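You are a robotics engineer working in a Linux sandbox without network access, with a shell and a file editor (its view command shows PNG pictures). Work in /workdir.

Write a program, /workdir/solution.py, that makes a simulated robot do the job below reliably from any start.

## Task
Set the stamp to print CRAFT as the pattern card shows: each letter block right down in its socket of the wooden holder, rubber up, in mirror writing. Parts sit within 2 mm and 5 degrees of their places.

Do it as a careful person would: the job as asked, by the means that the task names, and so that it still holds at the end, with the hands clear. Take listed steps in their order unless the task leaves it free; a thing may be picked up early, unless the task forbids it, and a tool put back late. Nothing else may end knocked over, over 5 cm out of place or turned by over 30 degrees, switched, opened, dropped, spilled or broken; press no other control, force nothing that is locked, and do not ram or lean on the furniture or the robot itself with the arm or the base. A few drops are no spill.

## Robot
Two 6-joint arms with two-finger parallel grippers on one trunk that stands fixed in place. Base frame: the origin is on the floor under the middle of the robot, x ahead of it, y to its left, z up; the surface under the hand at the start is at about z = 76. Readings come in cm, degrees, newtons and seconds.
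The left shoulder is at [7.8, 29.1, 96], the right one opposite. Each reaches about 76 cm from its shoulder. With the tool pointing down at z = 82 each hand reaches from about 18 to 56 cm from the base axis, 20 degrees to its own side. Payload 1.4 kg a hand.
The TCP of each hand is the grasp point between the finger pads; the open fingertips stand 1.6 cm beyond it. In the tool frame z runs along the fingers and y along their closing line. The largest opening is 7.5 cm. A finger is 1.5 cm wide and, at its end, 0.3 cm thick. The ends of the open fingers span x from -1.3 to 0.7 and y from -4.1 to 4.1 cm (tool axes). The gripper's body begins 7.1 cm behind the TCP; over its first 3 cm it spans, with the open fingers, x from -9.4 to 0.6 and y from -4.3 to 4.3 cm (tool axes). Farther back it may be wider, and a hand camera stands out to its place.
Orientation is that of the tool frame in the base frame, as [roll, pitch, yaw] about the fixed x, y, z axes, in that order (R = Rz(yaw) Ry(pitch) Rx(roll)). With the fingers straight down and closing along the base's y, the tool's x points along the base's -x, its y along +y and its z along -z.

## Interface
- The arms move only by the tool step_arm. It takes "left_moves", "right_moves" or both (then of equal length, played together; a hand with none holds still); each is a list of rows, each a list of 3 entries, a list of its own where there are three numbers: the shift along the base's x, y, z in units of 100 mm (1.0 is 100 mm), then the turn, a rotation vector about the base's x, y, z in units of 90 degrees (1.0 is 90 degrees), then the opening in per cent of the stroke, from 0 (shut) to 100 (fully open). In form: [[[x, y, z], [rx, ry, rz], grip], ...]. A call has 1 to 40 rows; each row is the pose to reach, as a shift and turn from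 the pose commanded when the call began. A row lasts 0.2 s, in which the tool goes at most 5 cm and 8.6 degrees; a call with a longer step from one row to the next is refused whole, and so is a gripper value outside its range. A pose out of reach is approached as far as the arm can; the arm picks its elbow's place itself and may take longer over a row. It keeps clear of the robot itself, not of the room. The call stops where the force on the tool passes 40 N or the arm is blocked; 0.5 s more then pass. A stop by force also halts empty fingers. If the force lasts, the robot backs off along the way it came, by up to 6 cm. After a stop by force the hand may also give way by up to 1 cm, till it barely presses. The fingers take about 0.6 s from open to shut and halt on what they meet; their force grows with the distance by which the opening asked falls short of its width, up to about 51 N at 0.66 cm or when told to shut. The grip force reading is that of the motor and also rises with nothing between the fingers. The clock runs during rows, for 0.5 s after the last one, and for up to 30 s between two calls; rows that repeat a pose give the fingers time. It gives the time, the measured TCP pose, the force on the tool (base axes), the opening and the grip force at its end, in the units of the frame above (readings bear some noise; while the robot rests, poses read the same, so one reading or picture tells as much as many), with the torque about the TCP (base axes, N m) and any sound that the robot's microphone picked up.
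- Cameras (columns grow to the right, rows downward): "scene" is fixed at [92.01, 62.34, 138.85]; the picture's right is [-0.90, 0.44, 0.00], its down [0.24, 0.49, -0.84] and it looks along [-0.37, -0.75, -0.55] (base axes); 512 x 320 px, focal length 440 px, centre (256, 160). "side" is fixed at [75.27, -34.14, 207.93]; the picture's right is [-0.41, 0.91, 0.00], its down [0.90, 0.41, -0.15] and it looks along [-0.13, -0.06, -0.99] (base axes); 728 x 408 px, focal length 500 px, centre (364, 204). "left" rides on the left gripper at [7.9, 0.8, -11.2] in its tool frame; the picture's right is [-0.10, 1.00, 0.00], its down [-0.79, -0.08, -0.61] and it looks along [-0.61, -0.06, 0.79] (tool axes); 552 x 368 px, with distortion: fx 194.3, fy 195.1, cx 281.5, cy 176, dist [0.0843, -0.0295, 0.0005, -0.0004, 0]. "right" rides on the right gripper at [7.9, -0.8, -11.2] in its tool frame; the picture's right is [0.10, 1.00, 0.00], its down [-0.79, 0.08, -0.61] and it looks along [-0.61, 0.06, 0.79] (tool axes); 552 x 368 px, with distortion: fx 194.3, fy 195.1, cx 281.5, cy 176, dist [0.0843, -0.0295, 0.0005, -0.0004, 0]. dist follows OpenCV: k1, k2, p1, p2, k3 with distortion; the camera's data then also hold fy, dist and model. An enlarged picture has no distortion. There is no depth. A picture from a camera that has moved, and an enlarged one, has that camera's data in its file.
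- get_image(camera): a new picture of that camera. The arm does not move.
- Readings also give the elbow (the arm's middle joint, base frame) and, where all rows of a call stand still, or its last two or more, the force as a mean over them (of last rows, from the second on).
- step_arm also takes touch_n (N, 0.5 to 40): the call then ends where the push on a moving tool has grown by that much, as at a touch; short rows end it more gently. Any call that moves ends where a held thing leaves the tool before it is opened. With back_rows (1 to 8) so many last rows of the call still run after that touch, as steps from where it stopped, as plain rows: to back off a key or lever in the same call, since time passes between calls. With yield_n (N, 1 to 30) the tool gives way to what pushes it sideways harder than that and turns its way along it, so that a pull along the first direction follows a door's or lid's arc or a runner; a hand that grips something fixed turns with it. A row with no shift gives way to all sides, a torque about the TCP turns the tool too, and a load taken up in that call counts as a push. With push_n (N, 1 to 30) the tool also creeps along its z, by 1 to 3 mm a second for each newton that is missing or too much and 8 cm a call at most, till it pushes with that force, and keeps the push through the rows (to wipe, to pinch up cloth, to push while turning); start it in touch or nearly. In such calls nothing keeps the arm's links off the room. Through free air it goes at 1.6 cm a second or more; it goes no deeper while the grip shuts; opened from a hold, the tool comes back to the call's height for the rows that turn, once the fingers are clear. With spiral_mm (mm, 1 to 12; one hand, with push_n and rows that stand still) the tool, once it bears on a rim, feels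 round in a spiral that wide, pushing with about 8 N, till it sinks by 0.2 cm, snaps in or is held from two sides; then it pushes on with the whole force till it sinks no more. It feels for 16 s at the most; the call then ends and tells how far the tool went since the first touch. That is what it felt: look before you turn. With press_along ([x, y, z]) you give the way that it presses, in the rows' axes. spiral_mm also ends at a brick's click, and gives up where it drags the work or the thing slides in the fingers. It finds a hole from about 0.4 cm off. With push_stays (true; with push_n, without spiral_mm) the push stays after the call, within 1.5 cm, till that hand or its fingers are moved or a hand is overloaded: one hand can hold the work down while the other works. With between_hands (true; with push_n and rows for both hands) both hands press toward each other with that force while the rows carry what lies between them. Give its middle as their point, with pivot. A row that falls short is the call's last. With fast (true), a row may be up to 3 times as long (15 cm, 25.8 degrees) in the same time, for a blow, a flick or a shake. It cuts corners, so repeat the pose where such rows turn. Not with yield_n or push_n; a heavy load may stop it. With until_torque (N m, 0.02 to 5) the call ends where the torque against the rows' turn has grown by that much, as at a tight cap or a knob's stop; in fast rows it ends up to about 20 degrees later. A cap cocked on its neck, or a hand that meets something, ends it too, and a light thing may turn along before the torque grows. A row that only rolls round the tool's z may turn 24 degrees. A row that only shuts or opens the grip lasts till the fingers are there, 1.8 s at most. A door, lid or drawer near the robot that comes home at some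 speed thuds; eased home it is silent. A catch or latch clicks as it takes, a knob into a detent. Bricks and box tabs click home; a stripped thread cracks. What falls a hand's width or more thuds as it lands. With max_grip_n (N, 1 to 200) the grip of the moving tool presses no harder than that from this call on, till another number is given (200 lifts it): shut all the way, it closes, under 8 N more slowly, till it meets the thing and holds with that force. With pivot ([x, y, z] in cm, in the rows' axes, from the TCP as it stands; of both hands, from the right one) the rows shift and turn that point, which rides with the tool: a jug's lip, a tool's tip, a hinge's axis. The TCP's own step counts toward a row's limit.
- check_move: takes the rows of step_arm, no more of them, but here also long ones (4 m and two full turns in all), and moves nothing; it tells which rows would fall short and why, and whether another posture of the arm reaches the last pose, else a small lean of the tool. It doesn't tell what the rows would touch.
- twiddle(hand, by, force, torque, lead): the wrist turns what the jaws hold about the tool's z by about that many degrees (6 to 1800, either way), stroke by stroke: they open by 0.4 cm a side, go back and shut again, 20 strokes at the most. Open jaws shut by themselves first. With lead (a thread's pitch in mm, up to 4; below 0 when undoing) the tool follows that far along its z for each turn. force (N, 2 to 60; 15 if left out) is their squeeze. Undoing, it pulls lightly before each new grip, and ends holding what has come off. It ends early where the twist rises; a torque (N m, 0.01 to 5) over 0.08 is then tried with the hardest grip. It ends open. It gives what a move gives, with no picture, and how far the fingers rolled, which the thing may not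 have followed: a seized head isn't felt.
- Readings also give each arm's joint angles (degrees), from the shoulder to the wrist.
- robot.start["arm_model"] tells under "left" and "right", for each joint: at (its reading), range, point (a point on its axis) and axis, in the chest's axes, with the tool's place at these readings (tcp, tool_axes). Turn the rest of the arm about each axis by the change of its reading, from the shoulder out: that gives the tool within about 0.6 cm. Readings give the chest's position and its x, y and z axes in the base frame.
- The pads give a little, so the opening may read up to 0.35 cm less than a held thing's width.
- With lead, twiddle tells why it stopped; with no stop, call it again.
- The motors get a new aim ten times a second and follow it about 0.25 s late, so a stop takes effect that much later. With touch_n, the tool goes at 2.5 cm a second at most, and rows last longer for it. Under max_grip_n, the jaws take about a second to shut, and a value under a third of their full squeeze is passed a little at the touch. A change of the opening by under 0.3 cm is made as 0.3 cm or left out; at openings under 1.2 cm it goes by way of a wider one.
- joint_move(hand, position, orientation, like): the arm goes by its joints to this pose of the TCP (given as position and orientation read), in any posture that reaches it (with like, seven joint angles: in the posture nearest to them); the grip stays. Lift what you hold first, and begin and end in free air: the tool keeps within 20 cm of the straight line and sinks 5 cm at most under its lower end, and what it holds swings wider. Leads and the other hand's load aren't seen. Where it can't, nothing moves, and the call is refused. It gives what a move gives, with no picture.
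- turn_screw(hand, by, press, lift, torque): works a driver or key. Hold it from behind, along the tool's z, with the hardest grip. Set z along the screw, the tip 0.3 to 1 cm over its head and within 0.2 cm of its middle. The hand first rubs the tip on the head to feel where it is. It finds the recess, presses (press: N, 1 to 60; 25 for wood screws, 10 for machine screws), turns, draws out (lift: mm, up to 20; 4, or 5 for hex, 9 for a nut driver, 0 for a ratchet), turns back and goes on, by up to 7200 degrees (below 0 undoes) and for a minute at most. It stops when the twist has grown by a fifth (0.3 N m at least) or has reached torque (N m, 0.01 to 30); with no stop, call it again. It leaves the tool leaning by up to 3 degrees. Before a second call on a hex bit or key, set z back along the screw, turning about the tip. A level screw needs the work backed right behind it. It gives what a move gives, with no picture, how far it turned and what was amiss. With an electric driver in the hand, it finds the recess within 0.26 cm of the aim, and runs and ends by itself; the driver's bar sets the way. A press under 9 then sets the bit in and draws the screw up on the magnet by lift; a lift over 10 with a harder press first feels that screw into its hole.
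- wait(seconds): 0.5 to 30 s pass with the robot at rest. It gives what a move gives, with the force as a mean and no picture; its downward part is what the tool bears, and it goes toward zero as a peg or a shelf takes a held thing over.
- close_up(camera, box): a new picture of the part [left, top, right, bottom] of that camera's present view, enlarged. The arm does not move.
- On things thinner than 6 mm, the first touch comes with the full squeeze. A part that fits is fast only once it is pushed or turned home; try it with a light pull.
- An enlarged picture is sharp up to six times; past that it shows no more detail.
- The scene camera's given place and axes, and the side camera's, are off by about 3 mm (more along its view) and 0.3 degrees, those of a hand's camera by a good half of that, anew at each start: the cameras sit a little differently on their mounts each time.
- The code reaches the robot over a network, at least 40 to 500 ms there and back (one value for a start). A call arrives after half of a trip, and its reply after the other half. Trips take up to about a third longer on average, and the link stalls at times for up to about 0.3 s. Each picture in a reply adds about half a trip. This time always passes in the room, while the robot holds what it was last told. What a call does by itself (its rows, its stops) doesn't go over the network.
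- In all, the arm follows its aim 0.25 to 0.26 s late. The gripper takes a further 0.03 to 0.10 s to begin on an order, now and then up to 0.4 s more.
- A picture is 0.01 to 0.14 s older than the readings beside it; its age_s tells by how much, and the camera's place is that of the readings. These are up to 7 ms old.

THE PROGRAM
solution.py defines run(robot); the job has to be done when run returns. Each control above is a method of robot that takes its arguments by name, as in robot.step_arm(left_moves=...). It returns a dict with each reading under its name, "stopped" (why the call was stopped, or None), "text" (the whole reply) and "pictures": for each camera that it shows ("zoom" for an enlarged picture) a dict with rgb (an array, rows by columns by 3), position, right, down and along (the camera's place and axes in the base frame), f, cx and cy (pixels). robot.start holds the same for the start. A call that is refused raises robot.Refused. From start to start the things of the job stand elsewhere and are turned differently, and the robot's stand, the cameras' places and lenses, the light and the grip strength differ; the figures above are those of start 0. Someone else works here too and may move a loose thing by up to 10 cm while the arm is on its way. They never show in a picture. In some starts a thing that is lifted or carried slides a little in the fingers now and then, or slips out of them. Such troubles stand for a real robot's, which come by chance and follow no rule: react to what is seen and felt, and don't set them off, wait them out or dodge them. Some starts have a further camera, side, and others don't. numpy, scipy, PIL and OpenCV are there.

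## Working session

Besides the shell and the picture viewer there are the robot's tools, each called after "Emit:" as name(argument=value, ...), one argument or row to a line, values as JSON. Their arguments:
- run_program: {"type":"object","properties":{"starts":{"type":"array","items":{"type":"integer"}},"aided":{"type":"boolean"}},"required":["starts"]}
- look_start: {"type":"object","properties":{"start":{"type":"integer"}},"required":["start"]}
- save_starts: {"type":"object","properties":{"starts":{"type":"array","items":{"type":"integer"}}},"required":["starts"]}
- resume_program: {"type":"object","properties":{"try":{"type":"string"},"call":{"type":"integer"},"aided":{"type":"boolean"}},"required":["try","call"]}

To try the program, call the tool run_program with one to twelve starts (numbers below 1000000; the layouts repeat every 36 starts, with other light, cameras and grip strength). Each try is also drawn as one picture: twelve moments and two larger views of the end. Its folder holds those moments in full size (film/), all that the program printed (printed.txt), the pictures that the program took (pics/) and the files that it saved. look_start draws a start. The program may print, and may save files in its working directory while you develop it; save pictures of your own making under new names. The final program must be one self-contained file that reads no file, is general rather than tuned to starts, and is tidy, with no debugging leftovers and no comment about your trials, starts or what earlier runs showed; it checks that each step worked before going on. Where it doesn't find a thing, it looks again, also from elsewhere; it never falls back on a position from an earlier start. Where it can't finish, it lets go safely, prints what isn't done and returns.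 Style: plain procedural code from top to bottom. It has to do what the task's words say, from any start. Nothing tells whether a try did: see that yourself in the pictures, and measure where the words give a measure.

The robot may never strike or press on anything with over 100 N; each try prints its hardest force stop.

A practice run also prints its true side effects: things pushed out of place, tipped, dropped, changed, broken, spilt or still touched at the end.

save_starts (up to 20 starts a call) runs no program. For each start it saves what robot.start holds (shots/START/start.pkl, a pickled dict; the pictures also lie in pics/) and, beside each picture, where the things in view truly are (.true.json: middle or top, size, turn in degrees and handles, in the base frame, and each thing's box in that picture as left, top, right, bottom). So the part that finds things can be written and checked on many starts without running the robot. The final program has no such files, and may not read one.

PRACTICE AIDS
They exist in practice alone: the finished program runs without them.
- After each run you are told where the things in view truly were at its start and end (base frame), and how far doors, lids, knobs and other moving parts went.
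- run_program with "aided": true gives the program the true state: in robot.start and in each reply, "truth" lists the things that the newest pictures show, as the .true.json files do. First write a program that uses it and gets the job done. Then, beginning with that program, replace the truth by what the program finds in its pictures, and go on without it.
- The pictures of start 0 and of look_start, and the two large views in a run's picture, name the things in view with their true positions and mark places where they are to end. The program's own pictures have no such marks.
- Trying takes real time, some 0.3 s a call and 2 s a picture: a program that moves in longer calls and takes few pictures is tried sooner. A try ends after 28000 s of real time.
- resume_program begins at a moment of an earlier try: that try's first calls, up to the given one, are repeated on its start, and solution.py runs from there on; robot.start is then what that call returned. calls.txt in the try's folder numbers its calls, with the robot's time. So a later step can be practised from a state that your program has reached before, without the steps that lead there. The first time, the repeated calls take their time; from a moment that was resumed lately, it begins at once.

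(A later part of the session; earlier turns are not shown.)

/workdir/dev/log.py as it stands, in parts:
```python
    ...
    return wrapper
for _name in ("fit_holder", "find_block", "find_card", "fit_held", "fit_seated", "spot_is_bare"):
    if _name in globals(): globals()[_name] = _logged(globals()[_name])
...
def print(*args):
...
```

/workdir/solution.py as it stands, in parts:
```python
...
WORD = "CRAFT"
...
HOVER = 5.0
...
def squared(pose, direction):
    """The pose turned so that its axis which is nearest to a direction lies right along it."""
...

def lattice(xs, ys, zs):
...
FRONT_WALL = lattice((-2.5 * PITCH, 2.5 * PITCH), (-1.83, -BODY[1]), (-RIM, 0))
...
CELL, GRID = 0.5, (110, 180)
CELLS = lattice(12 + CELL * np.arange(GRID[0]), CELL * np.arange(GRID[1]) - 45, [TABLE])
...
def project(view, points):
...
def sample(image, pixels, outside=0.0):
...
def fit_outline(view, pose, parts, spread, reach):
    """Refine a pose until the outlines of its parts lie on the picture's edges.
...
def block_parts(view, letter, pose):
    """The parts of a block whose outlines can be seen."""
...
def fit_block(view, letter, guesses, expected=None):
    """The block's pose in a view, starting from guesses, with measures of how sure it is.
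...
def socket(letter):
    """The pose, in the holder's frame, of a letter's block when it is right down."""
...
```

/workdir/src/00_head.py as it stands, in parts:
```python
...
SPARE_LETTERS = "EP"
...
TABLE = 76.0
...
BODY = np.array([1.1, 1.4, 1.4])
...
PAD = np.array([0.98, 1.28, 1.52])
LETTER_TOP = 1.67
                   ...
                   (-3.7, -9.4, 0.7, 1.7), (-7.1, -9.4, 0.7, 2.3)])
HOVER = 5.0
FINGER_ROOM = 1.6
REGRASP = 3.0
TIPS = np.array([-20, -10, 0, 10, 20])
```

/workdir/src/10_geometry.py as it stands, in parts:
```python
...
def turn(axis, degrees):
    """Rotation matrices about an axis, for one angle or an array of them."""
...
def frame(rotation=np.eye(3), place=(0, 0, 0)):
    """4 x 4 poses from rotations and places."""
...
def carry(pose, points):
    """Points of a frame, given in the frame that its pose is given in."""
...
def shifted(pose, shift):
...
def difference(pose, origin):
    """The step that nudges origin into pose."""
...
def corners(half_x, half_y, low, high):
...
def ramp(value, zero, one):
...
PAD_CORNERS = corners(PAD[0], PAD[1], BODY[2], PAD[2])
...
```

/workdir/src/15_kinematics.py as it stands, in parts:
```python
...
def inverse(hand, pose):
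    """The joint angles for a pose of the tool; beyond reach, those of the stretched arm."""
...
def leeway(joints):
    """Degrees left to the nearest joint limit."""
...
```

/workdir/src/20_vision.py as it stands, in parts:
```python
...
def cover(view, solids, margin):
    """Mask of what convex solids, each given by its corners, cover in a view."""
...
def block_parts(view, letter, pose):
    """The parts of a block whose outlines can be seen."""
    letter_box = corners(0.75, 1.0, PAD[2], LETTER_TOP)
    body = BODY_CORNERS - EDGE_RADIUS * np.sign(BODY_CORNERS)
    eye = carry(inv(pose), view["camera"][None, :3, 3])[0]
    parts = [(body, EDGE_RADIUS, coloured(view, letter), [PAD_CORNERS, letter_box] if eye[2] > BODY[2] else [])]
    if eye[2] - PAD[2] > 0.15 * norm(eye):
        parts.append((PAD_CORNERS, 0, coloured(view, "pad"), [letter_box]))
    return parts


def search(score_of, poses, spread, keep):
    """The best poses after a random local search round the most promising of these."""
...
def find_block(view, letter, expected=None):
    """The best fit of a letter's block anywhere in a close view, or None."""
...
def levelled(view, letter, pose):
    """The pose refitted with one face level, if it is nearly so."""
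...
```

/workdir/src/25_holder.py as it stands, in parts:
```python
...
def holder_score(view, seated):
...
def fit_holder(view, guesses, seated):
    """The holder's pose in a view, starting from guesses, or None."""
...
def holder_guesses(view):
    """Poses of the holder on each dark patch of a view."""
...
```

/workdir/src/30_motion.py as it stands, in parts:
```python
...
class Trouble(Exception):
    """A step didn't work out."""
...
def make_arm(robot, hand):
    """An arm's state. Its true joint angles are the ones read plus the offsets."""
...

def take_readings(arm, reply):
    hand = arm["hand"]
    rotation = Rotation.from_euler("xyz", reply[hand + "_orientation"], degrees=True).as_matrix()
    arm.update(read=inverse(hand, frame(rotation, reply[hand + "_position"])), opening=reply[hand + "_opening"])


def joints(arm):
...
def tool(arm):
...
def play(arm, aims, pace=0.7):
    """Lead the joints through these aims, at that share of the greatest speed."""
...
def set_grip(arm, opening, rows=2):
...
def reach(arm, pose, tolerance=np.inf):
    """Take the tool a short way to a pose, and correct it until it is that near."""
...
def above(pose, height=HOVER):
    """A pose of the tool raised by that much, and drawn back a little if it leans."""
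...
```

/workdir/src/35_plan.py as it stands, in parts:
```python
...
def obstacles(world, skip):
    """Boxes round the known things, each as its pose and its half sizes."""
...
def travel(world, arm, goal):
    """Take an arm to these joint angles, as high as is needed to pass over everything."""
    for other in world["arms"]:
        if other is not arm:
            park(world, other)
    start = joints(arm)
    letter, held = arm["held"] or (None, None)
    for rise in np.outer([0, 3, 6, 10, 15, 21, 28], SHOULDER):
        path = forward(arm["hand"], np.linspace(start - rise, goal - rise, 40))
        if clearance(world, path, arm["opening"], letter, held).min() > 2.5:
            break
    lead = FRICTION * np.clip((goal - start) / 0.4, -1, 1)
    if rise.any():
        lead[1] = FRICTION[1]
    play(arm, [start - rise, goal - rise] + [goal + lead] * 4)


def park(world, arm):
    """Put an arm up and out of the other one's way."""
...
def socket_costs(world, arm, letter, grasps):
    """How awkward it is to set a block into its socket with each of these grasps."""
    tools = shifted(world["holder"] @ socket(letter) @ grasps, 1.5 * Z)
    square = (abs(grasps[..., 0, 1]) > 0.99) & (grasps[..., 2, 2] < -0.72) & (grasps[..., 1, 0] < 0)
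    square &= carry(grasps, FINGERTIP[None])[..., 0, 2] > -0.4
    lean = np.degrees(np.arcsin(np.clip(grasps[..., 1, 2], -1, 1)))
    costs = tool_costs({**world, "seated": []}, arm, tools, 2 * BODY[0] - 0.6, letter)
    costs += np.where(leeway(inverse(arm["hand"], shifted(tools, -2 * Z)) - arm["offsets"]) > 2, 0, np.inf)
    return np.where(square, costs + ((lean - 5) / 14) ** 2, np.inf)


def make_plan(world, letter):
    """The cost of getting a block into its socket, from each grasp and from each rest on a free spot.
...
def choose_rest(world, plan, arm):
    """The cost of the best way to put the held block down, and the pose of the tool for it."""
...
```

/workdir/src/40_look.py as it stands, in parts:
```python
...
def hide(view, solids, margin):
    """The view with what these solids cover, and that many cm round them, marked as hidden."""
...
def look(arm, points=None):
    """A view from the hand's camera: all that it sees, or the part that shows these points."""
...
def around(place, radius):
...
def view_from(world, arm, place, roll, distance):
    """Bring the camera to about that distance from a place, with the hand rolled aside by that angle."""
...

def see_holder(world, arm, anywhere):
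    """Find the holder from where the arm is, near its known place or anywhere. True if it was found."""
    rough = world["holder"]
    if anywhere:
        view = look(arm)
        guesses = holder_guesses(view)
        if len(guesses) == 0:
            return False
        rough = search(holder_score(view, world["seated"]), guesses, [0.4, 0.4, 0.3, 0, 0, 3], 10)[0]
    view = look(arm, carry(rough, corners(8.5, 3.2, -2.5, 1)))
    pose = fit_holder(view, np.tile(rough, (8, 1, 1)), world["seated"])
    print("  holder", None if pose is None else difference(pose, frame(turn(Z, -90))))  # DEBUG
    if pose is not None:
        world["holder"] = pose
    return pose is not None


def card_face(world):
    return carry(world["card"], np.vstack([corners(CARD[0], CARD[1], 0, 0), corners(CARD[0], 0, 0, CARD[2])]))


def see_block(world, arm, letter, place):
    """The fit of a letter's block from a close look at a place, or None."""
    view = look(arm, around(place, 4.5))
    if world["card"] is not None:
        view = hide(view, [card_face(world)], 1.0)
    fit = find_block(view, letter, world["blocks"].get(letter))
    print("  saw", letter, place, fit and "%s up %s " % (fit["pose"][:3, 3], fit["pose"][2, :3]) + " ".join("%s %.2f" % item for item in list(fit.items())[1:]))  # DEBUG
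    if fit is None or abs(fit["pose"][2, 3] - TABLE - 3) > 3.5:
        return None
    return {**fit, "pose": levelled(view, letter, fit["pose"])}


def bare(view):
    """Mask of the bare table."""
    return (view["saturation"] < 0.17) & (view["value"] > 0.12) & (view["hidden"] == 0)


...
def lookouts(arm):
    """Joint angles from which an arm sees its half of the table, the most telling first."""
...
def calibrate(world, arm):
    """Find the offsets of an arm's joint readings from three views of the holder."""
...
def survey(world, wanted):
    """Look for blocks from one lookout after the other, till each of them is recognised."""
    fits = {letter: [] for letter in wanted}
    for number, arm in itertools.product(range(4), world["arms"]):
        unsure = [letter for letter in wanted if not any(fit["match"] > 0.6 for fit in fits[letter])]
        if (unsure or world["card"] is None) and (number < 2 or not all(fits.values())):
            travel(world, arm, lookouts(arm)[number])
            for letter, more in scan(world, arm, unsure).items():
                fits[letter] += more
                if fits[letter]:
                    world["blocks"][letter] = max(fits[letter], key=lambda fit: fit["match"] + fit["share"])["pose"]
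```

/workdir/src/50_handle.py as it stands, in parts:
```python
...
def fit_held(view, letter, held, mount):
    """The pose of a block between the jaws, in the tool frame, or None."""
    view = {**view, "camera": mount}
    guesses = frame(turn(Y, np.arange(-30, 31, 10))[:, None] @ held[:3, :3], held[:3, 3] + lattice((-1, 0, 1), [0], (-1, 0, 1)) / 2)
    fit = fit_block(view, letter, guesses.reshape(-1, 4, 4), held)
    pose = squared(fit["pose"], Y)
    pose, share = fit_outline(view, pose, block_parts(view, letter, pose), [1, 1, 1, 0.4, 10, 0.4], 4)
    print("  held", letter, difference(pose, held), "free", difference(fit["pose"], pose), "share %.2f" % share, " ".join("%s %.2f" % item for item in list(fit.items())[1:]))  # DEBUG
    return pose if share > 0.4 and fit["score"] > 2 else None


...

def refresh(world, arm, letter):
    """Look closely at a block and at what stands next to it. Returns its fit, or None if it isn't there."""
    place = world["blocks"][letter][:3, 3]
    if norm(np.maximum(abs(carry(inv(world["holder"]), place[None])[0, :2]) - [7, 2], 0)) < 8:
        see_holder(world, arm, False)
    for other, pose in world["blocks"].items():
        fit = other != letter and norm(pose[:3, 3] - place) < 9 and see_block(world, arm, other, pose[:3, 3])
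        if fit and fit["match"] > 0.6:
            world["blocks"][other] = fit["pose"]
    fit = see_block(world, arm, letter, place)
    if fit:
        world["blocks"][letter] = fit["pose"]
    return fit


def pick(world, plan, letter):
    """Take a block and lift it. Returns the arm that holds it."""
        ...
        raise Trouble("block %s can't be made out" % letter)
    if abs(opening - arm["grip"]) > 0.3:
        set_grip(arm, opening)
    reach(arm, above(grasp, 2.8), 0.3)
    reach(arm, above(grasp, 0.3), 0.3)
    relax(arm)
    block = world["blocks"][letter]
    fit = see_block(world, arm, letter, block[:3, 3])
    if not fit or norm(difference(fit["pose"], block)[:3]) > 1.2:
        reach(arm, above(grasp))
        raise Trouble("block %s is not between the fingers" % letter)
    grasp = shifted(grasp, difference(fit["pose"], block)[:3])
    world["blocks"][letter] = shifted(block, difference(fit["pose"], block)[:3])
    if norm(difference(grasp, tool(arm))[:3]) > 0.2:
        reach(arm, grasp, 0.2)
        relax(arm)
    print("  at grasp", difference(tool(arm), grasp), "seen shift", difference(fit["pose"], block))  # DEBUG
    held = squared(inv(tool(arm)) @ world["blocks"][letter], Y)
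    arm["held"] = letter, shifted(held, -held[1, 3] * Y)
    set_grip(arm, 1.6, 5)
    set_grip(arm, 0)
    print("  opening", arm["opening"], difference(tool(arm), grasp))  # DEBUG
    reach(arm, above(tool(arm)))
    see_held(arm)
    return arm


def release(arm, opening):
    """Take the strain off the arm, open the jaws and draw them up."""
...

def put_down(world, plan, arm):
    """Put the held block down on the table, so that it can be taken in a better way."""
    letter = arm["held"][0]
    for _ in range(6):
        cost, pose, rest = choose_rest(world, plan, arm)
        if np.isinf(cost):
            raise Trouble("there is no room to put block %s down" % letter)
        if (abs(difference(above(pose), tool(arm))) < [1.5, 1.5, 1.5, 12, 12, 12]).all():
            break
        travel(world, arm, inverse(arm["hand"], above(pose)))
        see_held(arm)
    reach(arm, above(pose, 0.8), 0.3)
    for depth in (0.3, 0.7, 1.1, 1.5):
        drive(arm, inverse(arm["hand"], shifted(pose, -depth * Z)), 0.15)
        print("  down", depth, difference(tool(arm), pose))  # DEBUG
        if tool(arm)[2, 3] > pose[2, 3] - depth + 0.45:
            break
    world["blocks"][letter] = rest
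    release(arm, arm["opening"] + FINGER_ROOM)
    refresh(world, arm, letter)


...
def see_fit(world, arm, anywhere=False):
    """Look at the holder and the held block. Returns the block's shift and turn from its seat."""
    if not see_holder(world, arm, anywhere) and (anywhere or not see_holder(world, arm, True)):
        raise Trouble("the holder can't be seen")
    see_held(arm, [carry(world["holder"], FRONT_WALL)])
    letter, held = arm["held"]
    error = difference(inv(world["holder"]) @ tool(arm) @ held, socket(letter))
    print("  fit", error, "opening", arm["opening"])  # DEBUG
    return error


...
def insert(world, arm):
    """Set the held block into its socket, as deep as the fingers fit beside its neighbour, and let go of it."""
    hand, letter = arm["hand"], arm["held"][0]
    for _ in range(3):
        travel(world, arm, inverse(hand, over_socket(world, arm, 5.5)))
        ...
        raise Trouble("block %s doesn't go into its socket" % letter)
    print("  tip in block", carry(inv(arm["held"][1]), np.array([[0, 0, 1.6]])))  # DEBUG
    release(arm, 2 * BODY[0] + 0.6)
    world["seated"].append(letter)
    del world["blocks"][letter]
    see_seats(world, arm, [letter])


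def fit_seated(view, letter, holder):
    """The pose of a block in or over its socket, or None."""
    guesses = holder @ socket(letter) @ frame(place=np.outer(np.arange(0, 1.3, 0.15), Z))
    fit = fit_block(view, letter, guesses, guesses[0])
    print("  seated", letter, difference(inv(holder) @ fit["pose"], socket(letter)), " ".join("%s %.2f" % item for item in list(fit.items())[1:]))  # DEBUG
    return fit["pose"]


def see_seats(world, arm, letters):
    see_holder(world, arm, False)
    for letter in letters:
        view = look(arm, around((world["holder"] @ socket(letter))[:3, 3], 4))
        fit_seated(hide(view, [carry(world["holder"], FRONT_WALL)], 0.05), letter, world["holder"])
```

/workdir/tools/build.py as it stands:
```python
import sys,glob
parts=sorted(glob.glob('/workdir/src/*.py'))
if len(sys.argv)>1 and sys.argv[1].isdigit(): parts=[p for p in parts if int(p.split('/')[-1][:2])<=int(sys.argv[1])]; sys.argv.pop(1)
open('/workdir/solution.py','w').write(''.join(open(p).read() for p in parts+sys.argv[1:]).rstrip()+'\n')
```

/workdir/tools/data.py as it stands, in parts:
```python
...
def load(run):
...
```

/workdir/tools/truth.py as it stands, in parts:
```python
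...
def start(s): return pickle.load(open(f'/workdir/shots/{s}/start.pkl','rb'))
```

```bash
cd /workdir && cat dev/sys2.py; ls runs/013_start0 | head; cut -c1-200 runs/013_start0/log.txt | head -70; cat tools/kin.py | head -40; cat tools/t_kin.py
```

```text
_send=send
def send(arm,commands,grips):
    hand=arm["hand"]; robot=arm["robot"]
    class R:
        def step_arm(self,**k):
            r=robot.step_arm(**k); arm["raw"]=np.array(r[hand+"_joint angles"]); arm["text"]=r["text"]; return r
    arm["robot"]=R()
    try: _send(arm,commands,grips)
    finally: arm["robot"]=robot
def run(robot):
    arms=[make_arm(robot,h) for h in ("right","left")]
    world={"arms":arms,"blocks":{},"holder":None,"card":None,"seated":[],"free":np.zeros(GRID,bool)}
    for arm in arms[::-1]:
        g=joints(arm); settle(arm,g); print(" start offset",arm["read"]-arm["command"],difference(forward(arm["hand"],arm["read"]),forward(arm["hand"],arm["command"])))
        arm["bias"]=np.zeros(6); arm["command"]=arm["read"]
        P=pointing([44,-4,88],0,10)
        travel(world,arm,inverse(arm["hand"],above(P)))
        for k in range(2):
            reach(arm,above(P,2)); print(" drive",joints(arm)-inverse(arm["hand"],above(P,2)))
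            reach(arm,P); print(" drive",joints(arm)-inverse(arm["hand"],P),arm["raw"])
            for i in range(4):
                g=joints(arm); relax(arm); d=joints(arm)-g
                g=joints(arm)+np.array([0,0,0,.4,.2,0])*(-1)**i; settle(arm,g,WRIST_JOINTS); print("  relax",d,"wrist",joints(arm)-g,arm["raw"])
            g=joints(arm); settle(arm,g); print(" all",joints(arm)-g,"bias",arm["bias"])
            reach(arm,above(P))
calls.pkl
calls.txt
film
film.png
log.txt
pics
printed.txt
solution.py
[-1]  start offset [ 0.    0.14 -0.24  0.14  0.09 -0.2 ] [ 0.05  0.02  0.03  0.1  -0.   -0.2 ]
[-1]  drive [ 0.08 -2.75 11.2  -4.8  -0.22  0.27]
[-1]  drive [-0.19 -1.65 10.54 -2.56 -0.16  0.23] [41.  69.8  0.  24.2 84.7 96.4 40.6]
[-1]   relax [ 0.07 -0.04  0.47 -0.35 -0.06  0.13] wrist [-0.05  0.55  1.65 -1.03 -0.08  0.14] [40.9 70.2  0.  26.6 83.5 96.4 40.8]
[-1]   relax [ 0.09 -0.12  0.28 -0.24 -0.08 -0.09] wrist [-0.07  0.07  1.08 -0.3  -0.05 -0.02] [40.9 70.2  0.  27.8 82.7 96.1 40.7]
[-1]   relax [ 0.1   0.03  0.62 -0.08 -0.1   0.01] wrist [-0.06  0.31 -1.12  0.6   0.03 -0.02] [40.9 70.5  0.  27.4 83.5 96.2 40.7]
[-1]   relax [ 0.11 -0.2   0.48 -0.41 -0.01 -0.01] wrist [-0.09 -0.01  0.25 -0.31 -0.05  0.06] [40.8 70.4  0.  28.  82.5 96.  40.7]
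[-1]  all [ 0.25 -0.82  2.59 -0.63 -0.19 -0.13] bias [-0.13  0.41 -0.75  0.84  0.17 -0.01]
[-1]  drive [-0.08  0.11  7.8  -4.71  0.03  0.2 ]
[-1]  drive [-0.13 -1.06  8.98 -2.54  0.12  0.22] [40.9 70.5  0.  22.5 84.7 96.6 40.6]
[-1]   relax [-0.09  1.07 -2.31  0.47  0.01  0.04] wrist [-0.09 -1.14  2.41 -0.7   0.16  0.07] [41.1 70.4  0.  22.6 85.  97.  40.6]
[-1]   relax [-0.03  0.14  0.1  -0.01 -0.05  0.04] wrist [ 0.05 -0.66  1.56  0.09 -0.18 -0.03] [41.1 69.9  0.  24.4 84.5 96.6 40.6]
[-1]   relax [ 0.07 -0.05  2.29 -0.55 -0.01 -0.08] wrist [ 0.09 -0.15  1.35 -1.24  0.04  0.24] [40.9 69.4  0.  28.4 83.  96.8 40.8]
[-1]   relax [ 0.14 -0.22  1.75 -0.25 -0.04  0.01] wrist [-0.13  0.38 -1.36  0.96  0.03 -0.1 ] [40.9 69.8  0.  28.4 83.5 96.6 40.7]
[-1]  all [-0.26  0.55  2.36 -0.05  0.07  0.23] bias [ 0.    0.13 -1.5   1.31  0.12 -0.21]
[-1]  start offset [-0.12  0.2   0.44 -0.24 -0.01  0.12] [-0.07 -0.03 -0.25  0.14  0.38  0.  ]
[-1]  drive [ 0.05  0.28 -0.25  0.15 -0.11  0.03]
[-1]  drive [ 0.17 -0.17  1.25 -0.75 -0.14 -0.  ] [33.5 46.   0.  63.  63.  95.6 33. ]
[-1]   relax [ 0.06  0.05 -0.13  0.14 -0.09 -0.07] wrist [ 0.06 -0.04  0.06  0.16 -0.17 -0.01] [33.7 45.9  0.  63.  63.7 95.7 33.1]
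[-1]   relax [0. 0. 0. 0. 0. 0.] wrist [ 0.    0.1   0.35 -0.15 -0.01 -0.09] [33.7 46.   0.  63.5 63.  95.9 33.2]
[-1]   relax [ 0.03  0.01 -0.03  0.03 -0.   -0.03] wrist [ 0.   -0.01  0.01  0.25 -0.1   0.14] [33.7 46.   0.  63.5 63.7 95.8 33.1]
[-1]   relax [ 0.04  0.   -0.    0.01 -0.01 -0.04] wrist [-0.04 -0.1  -0.34  0.23  0.05  0.09] [33.8 45.9  0.  63.  63.6 96.  33.1]
[-1]  all [-0.03 -0.13 -0.18  0.1  -0.03 -0.05] bias [ 0.01  0.07  0.09 -0.29  0.13 -0.04]
[-1]  drive [ 0.06  0.13 -0.25  0.03 -0.05  0.04]
[-1]  drive [ 0.12 -0.26  0.27 -0.42  0.07 -0.08] [33.5 45.8  0.  62.2 63.2 95.5 33.1]
[-1]   relax [ 0.08 -0.06 -0.06  0.04 -0.07 -0.07] wrist [-0.03 -0.01  0.07 -0.11 -0.01 -0.21] [33.6 45.7  0.  62.2 63.5 95.3 33.4]
[-1]   relax [ 0.04 -0.01 -0.28  0.15  0.02 -0.03] wrist [ 0.01 -0.12  0.22 -0.09  0.08  0.13] [33.6 45.7  0.  61.9 63.3 95.4 33.3]
[-1]   relax [ 0.05 -0.02  0.04 -0.01 -0.01 -0.05] wrist [ 0.09  0.1  -0.2  -0.13 -0.1  -0.11] [33.8 45.7  0.  61.9 63.5 95.3 33.4]
[-1]   relax [-0.02  0.01 -0.01  0.    0.    0.02] wrist [-0.05  0.02 -0.04  0.04  0.04 -0.11] [33.7 45.7  0.  62.  63.1 95.4 33.5]
[-1]  all [ 0.24  0.06  0.14  0.1  -0.09 -0.26] bias [-0.1   0.04  0.02 -0.2   0.18  0.24]
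import numpy as np
from scipy.spatial.transform import Rotation as Rot
BASE = {"left": np.array([6.0, 30.0, 96.0]), "right": np.array([6.0, -30.0, 96.0])}
LOW = np.radians([-148, -88, -88, -178, -88, -118]); HIGH = np.radians([148, 118, 85, -2, 88, 118])
FLIP = np.diag([-1.0, 1.0, -1.0])
def rx(a): c,s=np.cos(a),np.sin(a); return np.array([[1,0,0],[0,c,-s],[0,s,c]])
def ry(a): c,s=np.cos(a),np.sin(a); return np.array([[c,0,s],[0,1,0],[-s,0,c]])
def rz(a): c,s=np.cos(a),np.sin(a); return np.array([[c,-s,0],[s,c,0],[0,0,1]])
def fk(h,q):
    b=q[1]+q[2]+q[3]
    w=np.array([2,0,0])+ry(q[1])@[0,0,26.4]+ry(q[1]+q[2])@[24.5,0,6]+ry(b)@[0,0,-7.4]
    R=rz(q[0])@ry(b)@rx(q[4])@rz(q[5])@FLIP
    return BASE[h]+rz(q[0])@w+R@[4.4,0,16.63],R
def ik(h,p,R):
    w=p-R@[4.4,0,16.63]-BASE[h]
    a1=np.arctan2(w[1],w[0])
    M=rz(-a1)@R@FLIP
    a5=np.arcsin(-M[1,2]); b=np.arctan2(M[0,2],M[2,2]); a6=np.arctan2(M[1,0],M[1,1])
    x=np.hypot(w[0],w[1])-2+7.4*np.sin(b); z=w[2]+7.4*np.cos(b)
    l1,l2=26.4,np.hypot(24.5,6)
    c=(x*x+z*z-l1*l1-l2*l2)/(2*l1*l2)
    if abs(c)>1: return None
    e=np.arccos(c)
    a2=np.arctan2(x,z)-np.arctan2(l2*np.sin(e),l1+l2*c)
    a3=e-np.arctan2(24.5,6)
    return np.array([a1,a2,a3,b-a2-a3,a5,a6])
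def pose(r,h):
    return np.array(r[h+'_position']),Rot.from_euler('xyz',r[h+'_orientation'],degrees=True).as_matrix()
def qread(r,h):
    j=np.array(r[h+'_joint angles']); s=1 if h=='right' else -1
    return np.radians([s*j[0],j[1],j[3]-90,j[4]-90,-s*(j[5]-90),-s*j[6]])
def down(yaw,tilt=0):
    return rz(np.radians(yaw))@ry(np.radians(180-tilt))
import sys; sys.path.insert(0,'/workdir/tools')
from t_block import *
import kin
from scipy.optimize import least_squares
np.set_printoptions(precision=2,suppress=True,linewidth=190)
O=[o for o in pickle.load(open('/workdir/out/holder_fits.pkl','rb')) if o['hand']=='right' and o['share']>.9]
def F(q): p,R=kin.fk('right',q); return frame(R,p)
def torque(q):
    # rough gravity torque per joint
    def V(q):
        b=q[1]+q[2]+q[3]
        el=kin.ry(q[1])@[0,0,26.4]; w=el+kin.ry(q[1]+q[2])@[24.5,0,6]; T=F(q); g=(T[:3,3]-kin.BASE['right']-T[:3,:3]@[3,0,11])
        return 9.81*(1.4*el[2]/2+1.0*(el[2]+w[2])/2+.6*w[2]+.9*g[2])/100
    return np.array([-(V(q+d*1e-4)-V(q))/1e-4 for d in np.eye(6)])
for o in O:
    p,R=o['tool'][:3,3],o['tool'][:3,:3]; o['q']=kin.ik('right',p,R); o['mount']=inv(o['tool'])@o['cam']; o['rel']=inv(o['cam'])@o['fit']; o['tau']=torque(o['q'])
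for run in RUNS:
    S=[o for o in O if o['run']==run]
    if run in RUNS[:4]:
        for o in S: print(run[9:],np.degrees(o['q']).round(0),o['tau'],difference(o['fit'],o['true']),np.degrees(o['cmd']-o['q']))
W=np.array([.08,.08,.08,.7,.7,.3])
def res(x,S,mode,raw=False):
    r=[]
    for o in S:
        q=o['q']+np.radians(x[:6])
        if mode>=1: q=q+np.radians(x[15:21])*o['tau']
        if mode>=2: q=q+np.radians(x[21:27])*np.sign(o['cmd']-o['q'])
        H=F(q)@o['mount']@nudged(np.eye(4),x[6:12])@o['rel']
        r.append(difference(H,nudged(o['true'],np.array([x[12],x[13],0,0,0,x[14]]))))
    if raw: return np.array(r)
    return np.concatenate([(np.array(r)/W).ravel(),x[:6]/3,x[6:9]/.15,x[9:12]/.2,x[12:15]/[.04,.04,.3],x[15:21]/1,x[21:27]/.5])
for mode in(0,1,2):
    A=[]
    for run in RUNS:
        S=[o for o in O if o['run']==run]
        s=least_squares(res,np.zeros(27),args=(S,mode)); R=res(s.x,S,mode,True); A.append(R)
        print(mode,run[9:].ljust(3),len(S),s.x[:6],s.x[6:9],s.x[15:21][1:4] if mode else '',s.x[21:] if mode>1 else '',np.sqrt((R**2).mean(0)))
    print(np.sqrt((np.vstack(A)**2).mean(0)))
```

```bash
cd /workdir && python3 -c "
import pickle,numpy as np
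np.set_printoptions(precision=3,suppress=True,linewidth=150)
s=pickle.load(open('shots/0/start.pkl','rb'))
m=s['arm_model']
print(m.keys())
for k,v in m['left'].items():
    if isinstance(v,list) and isinstance(v[0],dict):
        for j in v: print(j)
    else: print(k,v)
"
```

```text
dict_keys(['left', 'right'])
at [26.6, 8.52, 0.0, 90.01, 81.45, 89.33, 26.28]
range [[-148.0, 173.0], [-88.0, 118.0], [0.0, 0.0], [2.0, 175.0], [-88.0, 88.0], [2.0, 178.0], [-118.0, 118.0]]
point [[6.0, 30.0, -4.09], [7.79, 29.1, 0.0], [7.79, 29.1, 0.0], [11.28, 27.35, 26.11], [33.74, 16.1, 28.41], [37.28, 14.33, 21.01], [33.73, 16.07, 17.48]]
axis [[0.0, 0.0, -1.0], [0.4478, 0.8941, 0.0], [0.0, 0.0, 0.0], [0.4478, 0.8941, 0.0], [0.4478, 0.8941, 0.0], [0.8941, -0.4478, 0.0005], [0.0048, 0.0107, 0.9999]]
slides [False, False, False, False, False, False, False]
tcp [29.27, 15.95, 4.4]
tool_axes [[-1.0, 0.0057, 0.0047], [0.0056, 0.9999, -0.0107], [-0.0048, -0.0107, -0.9999]]
```

View /workdir/runs/012_start0/film.png

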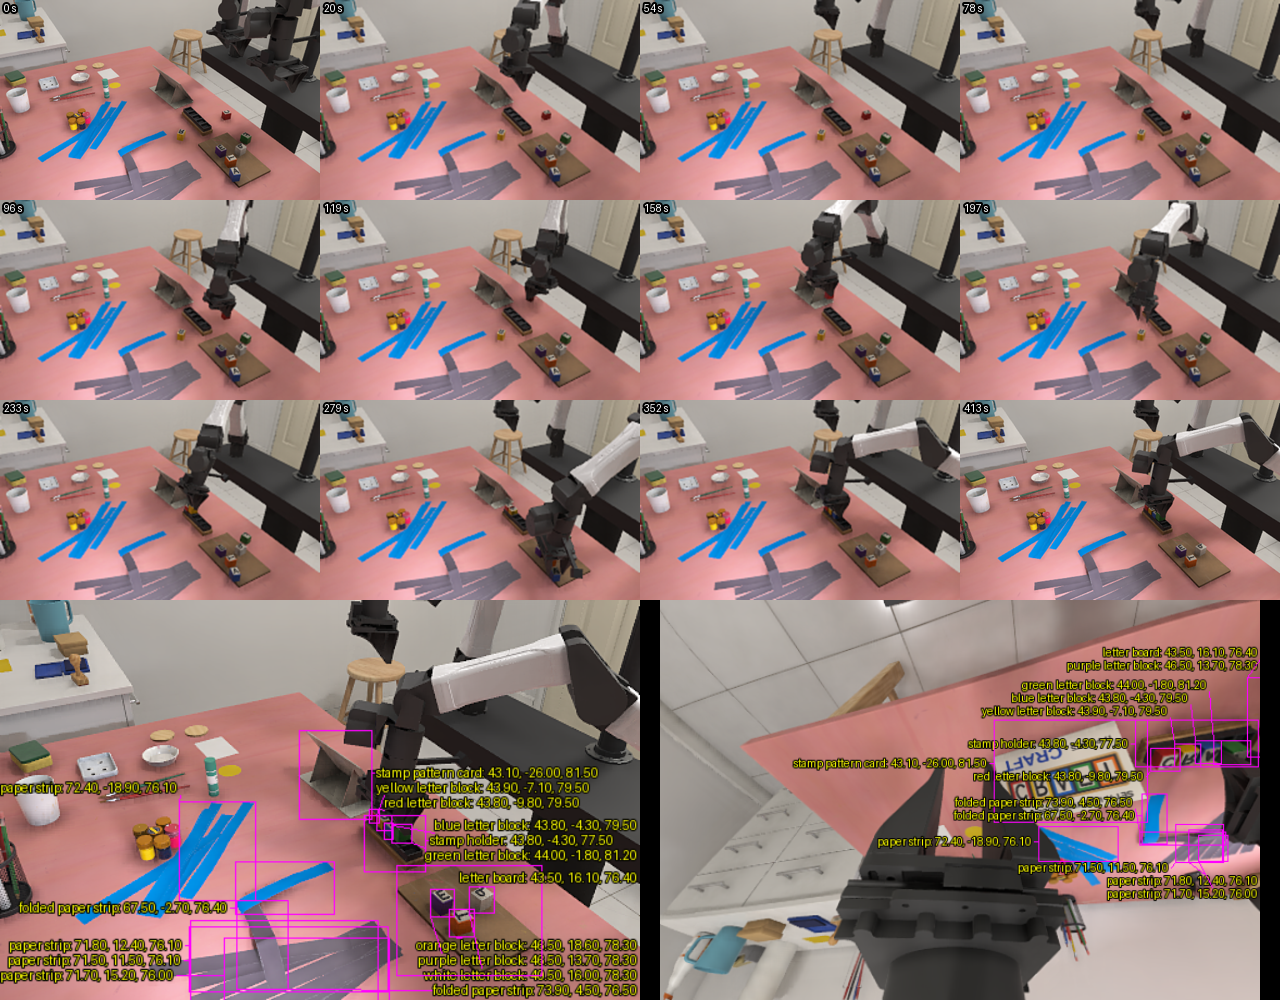

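```bash
cd /workdir && ls runs; cut -c1-190 runs/012_start0/log.txt | tail -50
```

```text
002_start1
004_start0
005_start0
006_start0
006_start41
007_start10
007_start12
007_start14
007_start16
007_start19
007_start21
007_start26
007_start29
007_start3
007_start33
007_start6
007_start9
008_start0
008_start10
008_start29
009_start0
009_start9
010_start0
010_start31
010_start5
010_start9
011_start0
011_start7
012_start0
012_start19
012_start7
013_start0
[86]    holder share 0.96 score 1.23 [0.96 0.96 0.96 0.96 0.96]
[86]   holder [43.64 -3.77 79.26 -0.54  0.35  0.98]
[87]   held A [ 0.02  0.   -0.02  0.11  0.33  0.14] free [-0.   -0.01  0.    0.38  0.01  0.25] share 0.48 share 0.51 merit 11.91 sure 8.77 match 0.81 score 8.78
[87]   fit [ 0.36  0.41  2.57  1.32 -0.83  0.16] opening 2.11
[87]   landing [ 0.04  0.09 -0.05  0.    0.36  0.18] height 1.47
[87]   settled [-0.14 -0.    0.24  0.33  0.2   0.02] step [ 0.17 -0.12 -0.17] expect [-0.13 -0.22 -0.05 -0.4   0.86 -0.08]
[88]    holder share 0.96 score 1.25 [0.96 0.96 0.96 0.96 0.96]
[88]   holder [43.51 -3.86 79.25 -0.53  0.41  0.85]
[89]   held A [ 0.02  0.01 -0.01  0.07  0.32  0.16] free [-0.   -0.01  0.    0.5  -0.    0.3 ] share 0.40 share 0.43 merit 11.58 sure 8.67 match 0.79 score 8.71
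[89]   fit [ 0.1   0.17  2.47  0.87 -0.25 -0.  ] opening 2.11
[89]   landing [-0.21 -0.14 -0.05 -0.37  0.87  0.01] height 1.37
[89]   settled [ 0.03  0.08  0.23 -0.09  0.06  0.06] step [-0.51 -0.19  0.02] expect [-0.06  0.   -0.05 -0.1   0.43  0.1 ]
[90]    holder share 0.96 score 1.18 [0.96 0.96 0.96 0.96 0.96]
[90]   holder [43.52 -3.86 79.15 -0.47  0.48  0.87]
[91]   held A [ 0.14  0.02 -0.16 -0.11  1.18  0.37] free [ 0.   -0.   -0.    0.    0.    0.04] share 0.71 share 0.71 merit 12.35 sure 8.72 match 0.78 score 8.66
[91]   fit [0.09 0.04 1.   0.01 0.3  0.04] opening 2.11
[92]    holder share 0.96 score 1.10 [0.96 0.96 0.96 0.96 0.96]
[92]   holder [43.57 -3.82 79.29 -0.58  0.53  1.14]
[93]   held A [ 0.15  0.02 -0.17 -0.03  1.38  0.35] free [ 0.   -0.   -0.    0.02  0.01  0.05] share 0.66 share 0.67 merit 10.83 sure 8.72 match 0.80 score 7.21
[93]   fit [ 0.    0.04 -0.    0.35  0.02 -0.05] opening 2.11
[93]   tip in block [[-0.08 -0.25  0.41]]
[94]    holder share 0.97 score 1.56 [0.97 0.96 0.96 0.97 0.97]
[94]   holder [43.45 -4.3  79.42 -0.65  0.35  1.  ]
[95]   seated A [-0.08 -0.21  0.06 -3.95 -0.61 -0.51] share 0.98 merit 12.18 sure 9.77 match 0.91 score 7.42
[95]   grasp F left askew/tilt/short 0.0 0.0 0.0 k 1 phi 350 cost 1.3 [-34.  28.  27. -62.  -7. -42.]
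[96]   saw P [39.81 16.24 78.8 ] [39.65 16.54 78.32] up [0.02 0.04 1.  ] share 0.60 merit 19.76 sure 3.92 match 0.86 score 16.24
[97]   saw F [34.06 11.81 76.6 ] [33.91 12.19 77.38] up [ 0.01 -0.01  1.  ] share 0.68 merit 11.71 sure 9.32 match 0.86 score 7.94
[97]   grasp F left askew/tilt/short 0.0 0.0 0.0 k 1 phi 350 cost 0.3 [-34.  26.  27. -61.  -7. -42.]
[98]   saw F [33.92 12.22 77.42] [33.81 12.08 77.35] up [ 0.01 -0.    1.  ] share 0.74 merit 10.55 sure 7.07 match 0.80 score 6.72
[98]   at grasp [-0.13  0.18 -0.24  0.14  0.42 -0.01] seen shift [-0.1  -0.11 -0.05 -0.01  0.   -0.14]
[98]   opening 2.11 [-0.13  0.18 -0.26  0.21  0.54 -0.03]
[99]   held F [-0.04 -0.07 -0.01  0.01 -0.06  0.17] free [-0.   -0.    0.01  0.07  0.02  0.09] share 0.58 share 0.58 merit 10.05 sure 6.87 match 0.72 score 6.89
[99]   rest [33.   4.5 77.4] up [0. 0. 1.] tip 0 cost 3.3 [-44.  33.  16. -58.  -4. -26.]
[101]    holder share 0.97 score 1.52 [0.97 0.93 0.97 0.97 0.97]
[101]   holder [43.35 -4.19 79.17 -0.41 -0.05  0.94]
[102]   held F [-0.06 -0.    0.12  0.03  0.6  -0.1 ] free [-0.   -0.    0.    0.06  0.    0.03] share 0.51 share 0.52 merit 11.69 sure 8.35 match 0.78 score 8.56
[102]   fit [ 0.04  0.18  6.71 -0.75 -0.18 -0.08] opening 2.11
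[103]    holder share 0.97 score 1.43 [0.97 0.97 0.97 0.05 0.97]
[103]   holder [43.42 -4.2  79.4  -0.21  1.43  1.19]
[104]   held F [-0.04 -0.01  0.1   0.07  0.74 -0.22] free [-0.   -0.01  0.    0.42 -0.01  0.29] share 0.52 share 0.52 merit 11.68 sure 8.25 match 0.79 score 8.55
[104]   fit [-0.2  -0.21  3.11  1.02  0.08 -0.32] opening 2.11
[105]    holder share 0.96 score 1.43 [0.96 0.96 0.96 0.96 0.96]
[105]   holder [43.48 -4.08 79.26 -0.3   1.21  1.28]
[106]   held F [-0.03 -0.01  0.1   0.07  0.73 -0.25] free [-0.   -0.    0.    0.39 -0.01  0.3 ] share 0.52 share 0.55 merit 11.84 sure 8.24 match 0.78 score 8.63
[106]   fit [ 0.05 -0.23  1.83 -0.44  0.35 -0.38] opening 2.11
[106]   landing [-0.14 -0.43 -0.05 -1.17  0.96 -0.36] height 0.73
[106]   settled [ 0.06 -0.09  0.61 -0.61 -0.09 -0.02] step [-0.83  0.56  0.31] expect [ 0.01  0.06 -0.05  0.02  0.52  0.03]
[107]    holder share 0.96 score 1.45 [0.96 0.96 0.96 0.96 0.96]
[107]   holder [43.51 -4.07 79.28 -0.09  1.55  1.38]
[108]   held F [-0.04  0.    0.11 -0.02  0.71 -0.08] free [ 0.   -0.02 -0.    0.61 -0.    0.23] share 0.39 share 0.48 merit 11.52 sure 8.09 match 0.79 score 8.51
```

```bash
cd /workdir && cp -r src src_ctx3 && python3 - <<'EOF'
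import re
def sub(path, old, new):
    s=open(path).read(); assert s.count(old)==1,(path,old,s.count(old)); open(path,'w').write(s.replace(old,new))

sub('src/20_vision.py','''[PAD_CORNERS, letter_box] if eye[2] > BODY[2] else [])]''','''[face, letter_box] if eye[2] > BODY[2] else [])]''')
sub('src/20_vision.py','''    letter_box = corners(0.75, 1.0, PAD[2], LETTER_TOP)
''','''    face, letter_box = corners(1.04, 1.34, BODY[2], PAD[2]), corners(0.75, 1.0, PAD[2], LETTER_TOP)
''')
sub('src/35_plan.py','''    costs += np.where(leeway(inverse(arm["hand"], shifted(tools, -2 * Z)) - arm["offsets"]) > 2, 0, np.inf)
''','''    lowest = inverse(arm["hand"], shifted(tools, -2 * Z))
    costs += np.where(leeway(lowest - arm["offsets"]) > 2, 2.5 * ramp(lowest[..., 2], -25, -60), np.inf)
''')

s=open('src/40_look.py').read()
a=s.index('def see_holder'); b=s.index('def card_face')
s=s[:a]+'''def see_holder(world, arm, anywhere):
    """Find the holder from where the arm is, near its known place or anywhere. Returns the view of it, or None."""
    rough = world["holder"]
    if anywhere:
        view = look(arm)
        guesses = holder_guesses(view)
        if len(guesses) == 0:
            return None
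        rough = search(holder_score(view, world["seated"]), guesses, [0.4, 0.4, 0.3, 0, 0, 3], 10)[0]
    view = look(arm, carry(rough, corners(8.5, 3.2, -2.5, 2)))
    pose = fit_holder(view, np.tile(rough, (8, 1, 1)), world["seated"])
    print("  holder", None if pose is None else difference(pose, frame(turn(Z, -90))))  # DEBUG
    if pose is None:
        return None
    world["holder"] = pose
    return view


'''+s[b:]
a=s.index('def see_block'); b=s.index('def bare')
s=s[:a]+'''def in_front(world, view, place):
    """The corners of those parts of the stamp that may stand between the camera and a place."""
    solids = []
    for pose, half in obstacles({**world, "blocks": {}, "card": None}, None):
        spot, eye = carry(inv(pose), np.array([place, view["camera"][:3, 3]]))
        side = (abs(spot) - half).argmax()
        if abs(spot[side]) > half[side] > np.sign(spot[side]) * eye[side]:
            solids.append(carry(pose, corners(half[0], half[1], -half[2], half[2])))
    return solids


def see_block(world, arm, letter, place):
    """The fit of a letter's block from a close look at a place, or None."""
    view = look(arm, around(place, 4.5))
    view["hidden"] |= cover(view, in_front(world, view, place), 2)
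    if world["card"] is not None:
        view = hide(view, [card_face(world)], 1.0)
    fit = find_block(view, letter, world["blocks"].get(letter))
    print("  saw", letter, place, fit and "%s up %s " % (fit["pose"][:3, 3], fit["pose"][2, :3]) + " ".join("%s %.2f" % item for item in list(fit.items())[1:]))  # DEBUG
    if fit is None or abs(fit["pose"][2, 3] - TABLE - 3) > 3.5 or (letter in SPARE_LETTERS and fit["match"] < READABLE):
        return None
    return {**fit, "pose": levelled(view, letter, fit["pose"])}


'''+s[b:]
s=s.replace('fit["match"] > 0.6','fit["match"] > READABLE')
s=s.replace('''    fits = {letter: [] for letter in wanted}
    for number''','''    fits = {letter: [] for letter in wanted}
    for number''')
s=s.replace('''["pose"]


# ---------------------------------------------------------------- taking''','XXX')
open('src/40_look.py','w').write(s)
sub('src/00_head.py','HOVER = 5.0\n','HOVER = 5.0\nEMPTY = 1.6\nREADABLE = 0.6\n')
EOF
tail -12 src/40_look.py; head -5 src/50_handle.py
```

```text
    """Look for blocks from one lookout after the other, till each of them is recognised."""
    fits = {letter: [] for letter in wanted}
    for number, arm in itertools.product(range(4), world["arms"]):
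        unsure = [letter for letter in wanted if not any(fit["match"] > READABLE for fit in fits[letter])]
        if (unsure or world["card"] is None) and (number < 2 or not all(fits.values())):
            travel(world, arm, lookouts(arm)[number])
            for letter, more in scan(world, arm, unsure).items():
                fits[letter] += more
                if fits[letter]:
                    world["blocks"][letter] = max(fits[letter], key=lambda fit: fit["match"] + fit["share"])["pose"]


# ---------------------------------------------------------------- taking and putting down

def fit_held(view, letter, held, mount):
    """The pose of a block between the jaws, in the tool frame, or None."""
    view = {**view, "camera": mount}
```

```bash
cd /workdir && python3 - <<'EOF'
s=open('src/50_handle.py').read()
def sub(old,new):
    global s
    assert s.count(old)==1,(old,s.count(old)); s=s.replace(old,new)
a=s.index('def fit_held'); b=s.index('def refresh')
s=s[:a]+'''def fit_held(view, letter, held, mount):
    """The fit of a block between the jaws, with its pose in the tool frame, or None."""
    view = {**view, "camera": mount}
    guesses = frame(turn(Y, np.arange(-30, 31, 10))[:, None] @ held[:3, :3], held[:3, 3] + lattice((-1, 0, 1), [0], (-1, 0, 1)) / 2)
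    fit = fit_block(view, letter, guesses.reshape(-1, 4, 4), held)
    pose = squared(fit["pose"], Y)
    pose, share = fit_outline(view, pose, block_parts(view, letter, pose), [1, 1, 1, 0.4, 10, 0.4], 4)
    print("  held", letter, difference(pose, held), "free", difference(fit["pose"], pose), "share %.2f" % share, " ".join("%s %.2f" % item for item in list(fit.items())[1:]))  # DEBUG
    return {**fit, "pose": pose} if share > 0.2 and fit["score"] > 2 else None


def see_held(arm, covers=()):
    """Check that the block is still between the jaws, and see how it sits there. True if its letter can be read."""
    letter, held = arm["held"]
    if arm["opening"] < EMPTY:
        raise Trouble("block %s is not in the fingers" % letter)
    view = look(arm, around((tool(arm) @ held)[:3, 3], 3.5))
    fit = fit_held({**view, "hidden": cover(view, covers, 3)}, letter, held, arm["mount"])
    if fit and (not covers or (abs(difference(fit["pose"], held)) > [0.2, 0.2, 0.2, 3, 3, 3]).any()):
        arm["held"] = letter, fit["pose"]
    return fit is not None and fit["match"] > READABLE


'''+s[b:]
sub('fit["match"] > 0.6','fit["match"] > READABLE')
sub('''    if not fit or norm(difference(fit["pose"], block)[:3]) > 1.2:
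        reach(arm, above(grasp))
        raise Trouble("block %s is not between the fingers" % letter)
    grasp = shifted(grasp, difference(fit["pose"], block)[:3])
    world["blocks"][letter] = shifted(block, difference(fit["pose"], block)[:3])
''','''    shift = fit["pose"][:3, 3] - block[:3, 3] if fit else np.zeros(3)
    if norm(shift) > 1.2:
        raise Trouble("block %s is not between the fingers" % letter)
    grasp, world["blocks"][letter] = shifted(grasp, shift), shifted(block, shift)
''')
sub('"seen shift", difference(fit["pose"], block))','"seen shift", shift)')
sub('''    set_grip(arm, 1.6, 5)''','''    set_grip(arm, EMPTY, 5)''')
sub('''    reach(arm, above(tool(arm)))
    see_held(arm)
    return arm
''','''    reach(arm, above(tool(arm)))
    return arm
''')
sub('''def put_down(''','''def is_bare(world, arm, place):
    """Look whether the table is still bare round a place, and keep it in mind if it isn't."""
    view = look(arm, around(place, 4.5))
    near = norm(CELLS[:, :2] - place[:2], axis=1) < 2.6
    taken = sample(~bare(view) & (view["hidden"] == 0), project(view, CELLS[near])).mean()
    print("  taken %.2f" % taken)  # DEBUG
    if taken > 0.15:
        world["free"] &= ~near.reshape(GRID)
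    return taken <= 0.15


def put_down(''')
sub('''        see_held(arm)
    reach(arm, above(pose, 0.8), 0.3)
''','''        see_held(arm)
    if not is_bare(world, arm, rest[:3, 3]):
        raise Trouble("something lies where block %s was to be put down" % letter)
    reach(arm, above(pose, 0.8), 0.3)
''')
sub('''    see_held(arm, [carry(world["holder"], FRONT_WALL)])
    letter, held = arm["held"]
    error = difference(inv(world["holder"]) @ tool(arm) @ held, socket(letter))
''','''    readable = see_held(arm, [carry(world["holder"], FRONT_WALL)])
    letter, held = arm["held"]
    error = difference(inv(world["holder"]) @ tool(arm) @ held, socket(letter))
    if not readable or norm(error[3:]) > 45:
        raise Trouble("block %s has slid in the fingers" % letter)
''')
a=s.index('''    print("  tip in block"''')
s=s[:a]+'''    release(arm, 2 * BODY[0] + 0.6)
    world["seated"].append(letter)
    del world["blocks"][letter]
    check_seats(world, arm)


def fit_seated(view, letter, holder):
    """The fit of a block in or over its socket."""
    guesses = holder @ socket(letter) @ frame(place=np.outer(np.arange(0, 1.3, 0.15), Z))
    fit = fit_block(hide(view, [carry(holder, FRONT_WALL)], 0.05), letter, guesses, guesses[0])
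    print("  seated", letter, difference(inv(holder) @ fit["pose"], socket(letter)), " ".join("%s %.2f" % item for item in list(fit.items())[1:]))  # DEBUG
    return fit


def check_seats(world, arm):
    """Look at the blocks in the holder. One that isn't right down in its socket counts as loose again."""
    view_from(world, arm, world["holder"][:3, 3], 0, 18)
    view = see_holder(world, arm, False) or see_holder(world, arm, True)
    if not view:
        raise Trouble("the holder can't be seen")
    for letter in list(world["seated"]):
        fit = fit_seated(view, letter, world["holder"])
        error = difference(inv(world["holder"]) @ fit["pose"], socket(letter))
        if fit["match"] < READABLE or (abs(error) > [0.35, 0.5, 0.35, 10, 7, 7]).any():
            print("Block %s does not sit right." % letter)
            world["seated"].remove(letter)
            world["blocks"][letter] = fit["pose"]
'''
open('src/50_handle.py','w').write(s)
open('src/60_main.py','w').write('''

# ---------------------------------------------------------------- the job

def holding(world):
    return next((arm for arm in world["arms"] if arm["held"]), None)


def advance(world, letter):
    """Bring a block one step nearer: into its socket if the grasp allows it, else to a better rest."""
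    if letter not in world["blocks"]:
        raise Trouble("block %s can't be found" % letter)
    plan = make_plan(world, letter)
    arm = holding(world) or pick(world, plan, letter)
    if see_held(arm) and socket_costs(world, arm, letter, inv(arm["held"][1])[None])[0] < choose_rest(world, plan, arm)[0]:
        insert(world, arm)
    else:
        put_down(world, plan, arm)


def lift_hands(world):
    """Draw the hands up from whatever they are at, and shut the empty ones."""
    for arm in world["arms"]:
        reach(arm, above(tool(arm), np.clip(TABLE + 11 - tool(arm)[2, 3], 0, HOVER)))
        if arm["opening"] < EMPTY:
            arm["held"] = None
        set_grip(arm, 0)


def recover(world):
    """After a mishap, find out anew where the holder and the loose blocks are."""
    lift_hands(world)
    for number, arm in itertools.product(range(4), world["arms"]):
        travel(world, arm, lookouts(arm)[number])
        if see_holder(world, arm, True):
            break
    else:
        raise Trouble("the holder can't be found")
    in_hand = [arm["held"][0] for arm in world["arms"] if arm["held"]]
    survey(world, [letter for letter in WORD + SPARE_LETTERS if letter not in world["seated"] + in_hand])


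def set_letter(world, letter):
    """Work on a letter until it is seated, or has had its share of tries."""
    mishap = False
    for _ in range(10):
        try:
            if mishap:
                recover(world)
            if letter in world["seated"]:
                return
            advance(world, letter)
            mishap = False
        except Trouble as trouble:
            print("Looking again: %s." % trouble)
            mishap = True
    let_go(world)


def let_go(world):
    """Put down what a hand still holds."""
    lift_hands(world)
    arm = holding(world)
    if arm:
        put_down(world, make_plan(world, arm["held"][0]), arm)


def run(robot):
    world = {"arms": [make_arm(robot, hand) for hand in ("right", "left")], "holder": None, "card": None,
             "blocks": {}, "seated": [], "free": np.zeros(GRID, bool)}
    try:
        lift_hands(world)
        for arm in world["arms"]:
            calibrate(world, arm)
        survey(world, WORD + SPARE_LETTERS)
        for letter in WORD * 2:
            set_letter(world, letter)
        for arm in world["arms"]:
            park(world, arm)
    except (Trouble, robot.Refused) as trouble:
        print("Stopped: %s." % trouble)
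    missing = [letter for letter in WORD if letter not in world["seated"]]
    print("Not set: %s." % ", ".join(missing) if missing else "The stamp is set to print %s." % WORD)
''')
s=open('src/30_motion.py').read()
s=s.replace('''        take_readings(arm, reply)
        arm["command"] = commands[part][-1]
''','''        take_readings(arm, reply)
        arm["command"] = commands[part][-1]
        if "short" in reply["text"]: print("  TEXT", reply["text"][:300])  # DEBUG
''')
open('src/30_motion.py','w').write(s)
s=open('src/35_plan.py').read()
s=s.replace('''    play(arm, [start - rise, goal - rise] + [goal + lead] * 4)
''','''    play(arm, [start - rise, goal - rise] + [goal + lead] * 4)
    if abs(joints(arm) - goal).max() > 1.5: print("  TRAVEL", arm["hand"], goal.round(), joints(arm) - goal)  # DEBUG
''')
open('src/35_plan.py','w').write(s)
s=open('src/40_look.py').read()
s=s.replace('''    fits = {letter: [] for letter in wanted}
    for number''','''    fits = {letter: [] for letter in wanted}
    world["blocks"] = {letter: pose for letter, pose in world["blocks"].items() if letter not in wanted}
    for number''')
open('src/40_look.py','w').write(s)
s=open('dev/log.py').read()
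s=s.replace('''"spot_is_bare"''','''"bare"''').replace('''"fit_seated", "bare")''','''"fit_seated")''')
open('dev/log.py','w').write(s)
EOF
python3 tools/build.py dev/log.py && python3 -c "import solution" && rm -f log.txt; wc -l solution.py; head -5 runs/013_start0/calls.txt | cut -c1-200
```

```text
1345 solution.py
1 5.1 s step_arm
2 8.9 s step_arm
3 13.0 s step_arm
4 15.3 s step_arm
5 17.5 s step_arm
```

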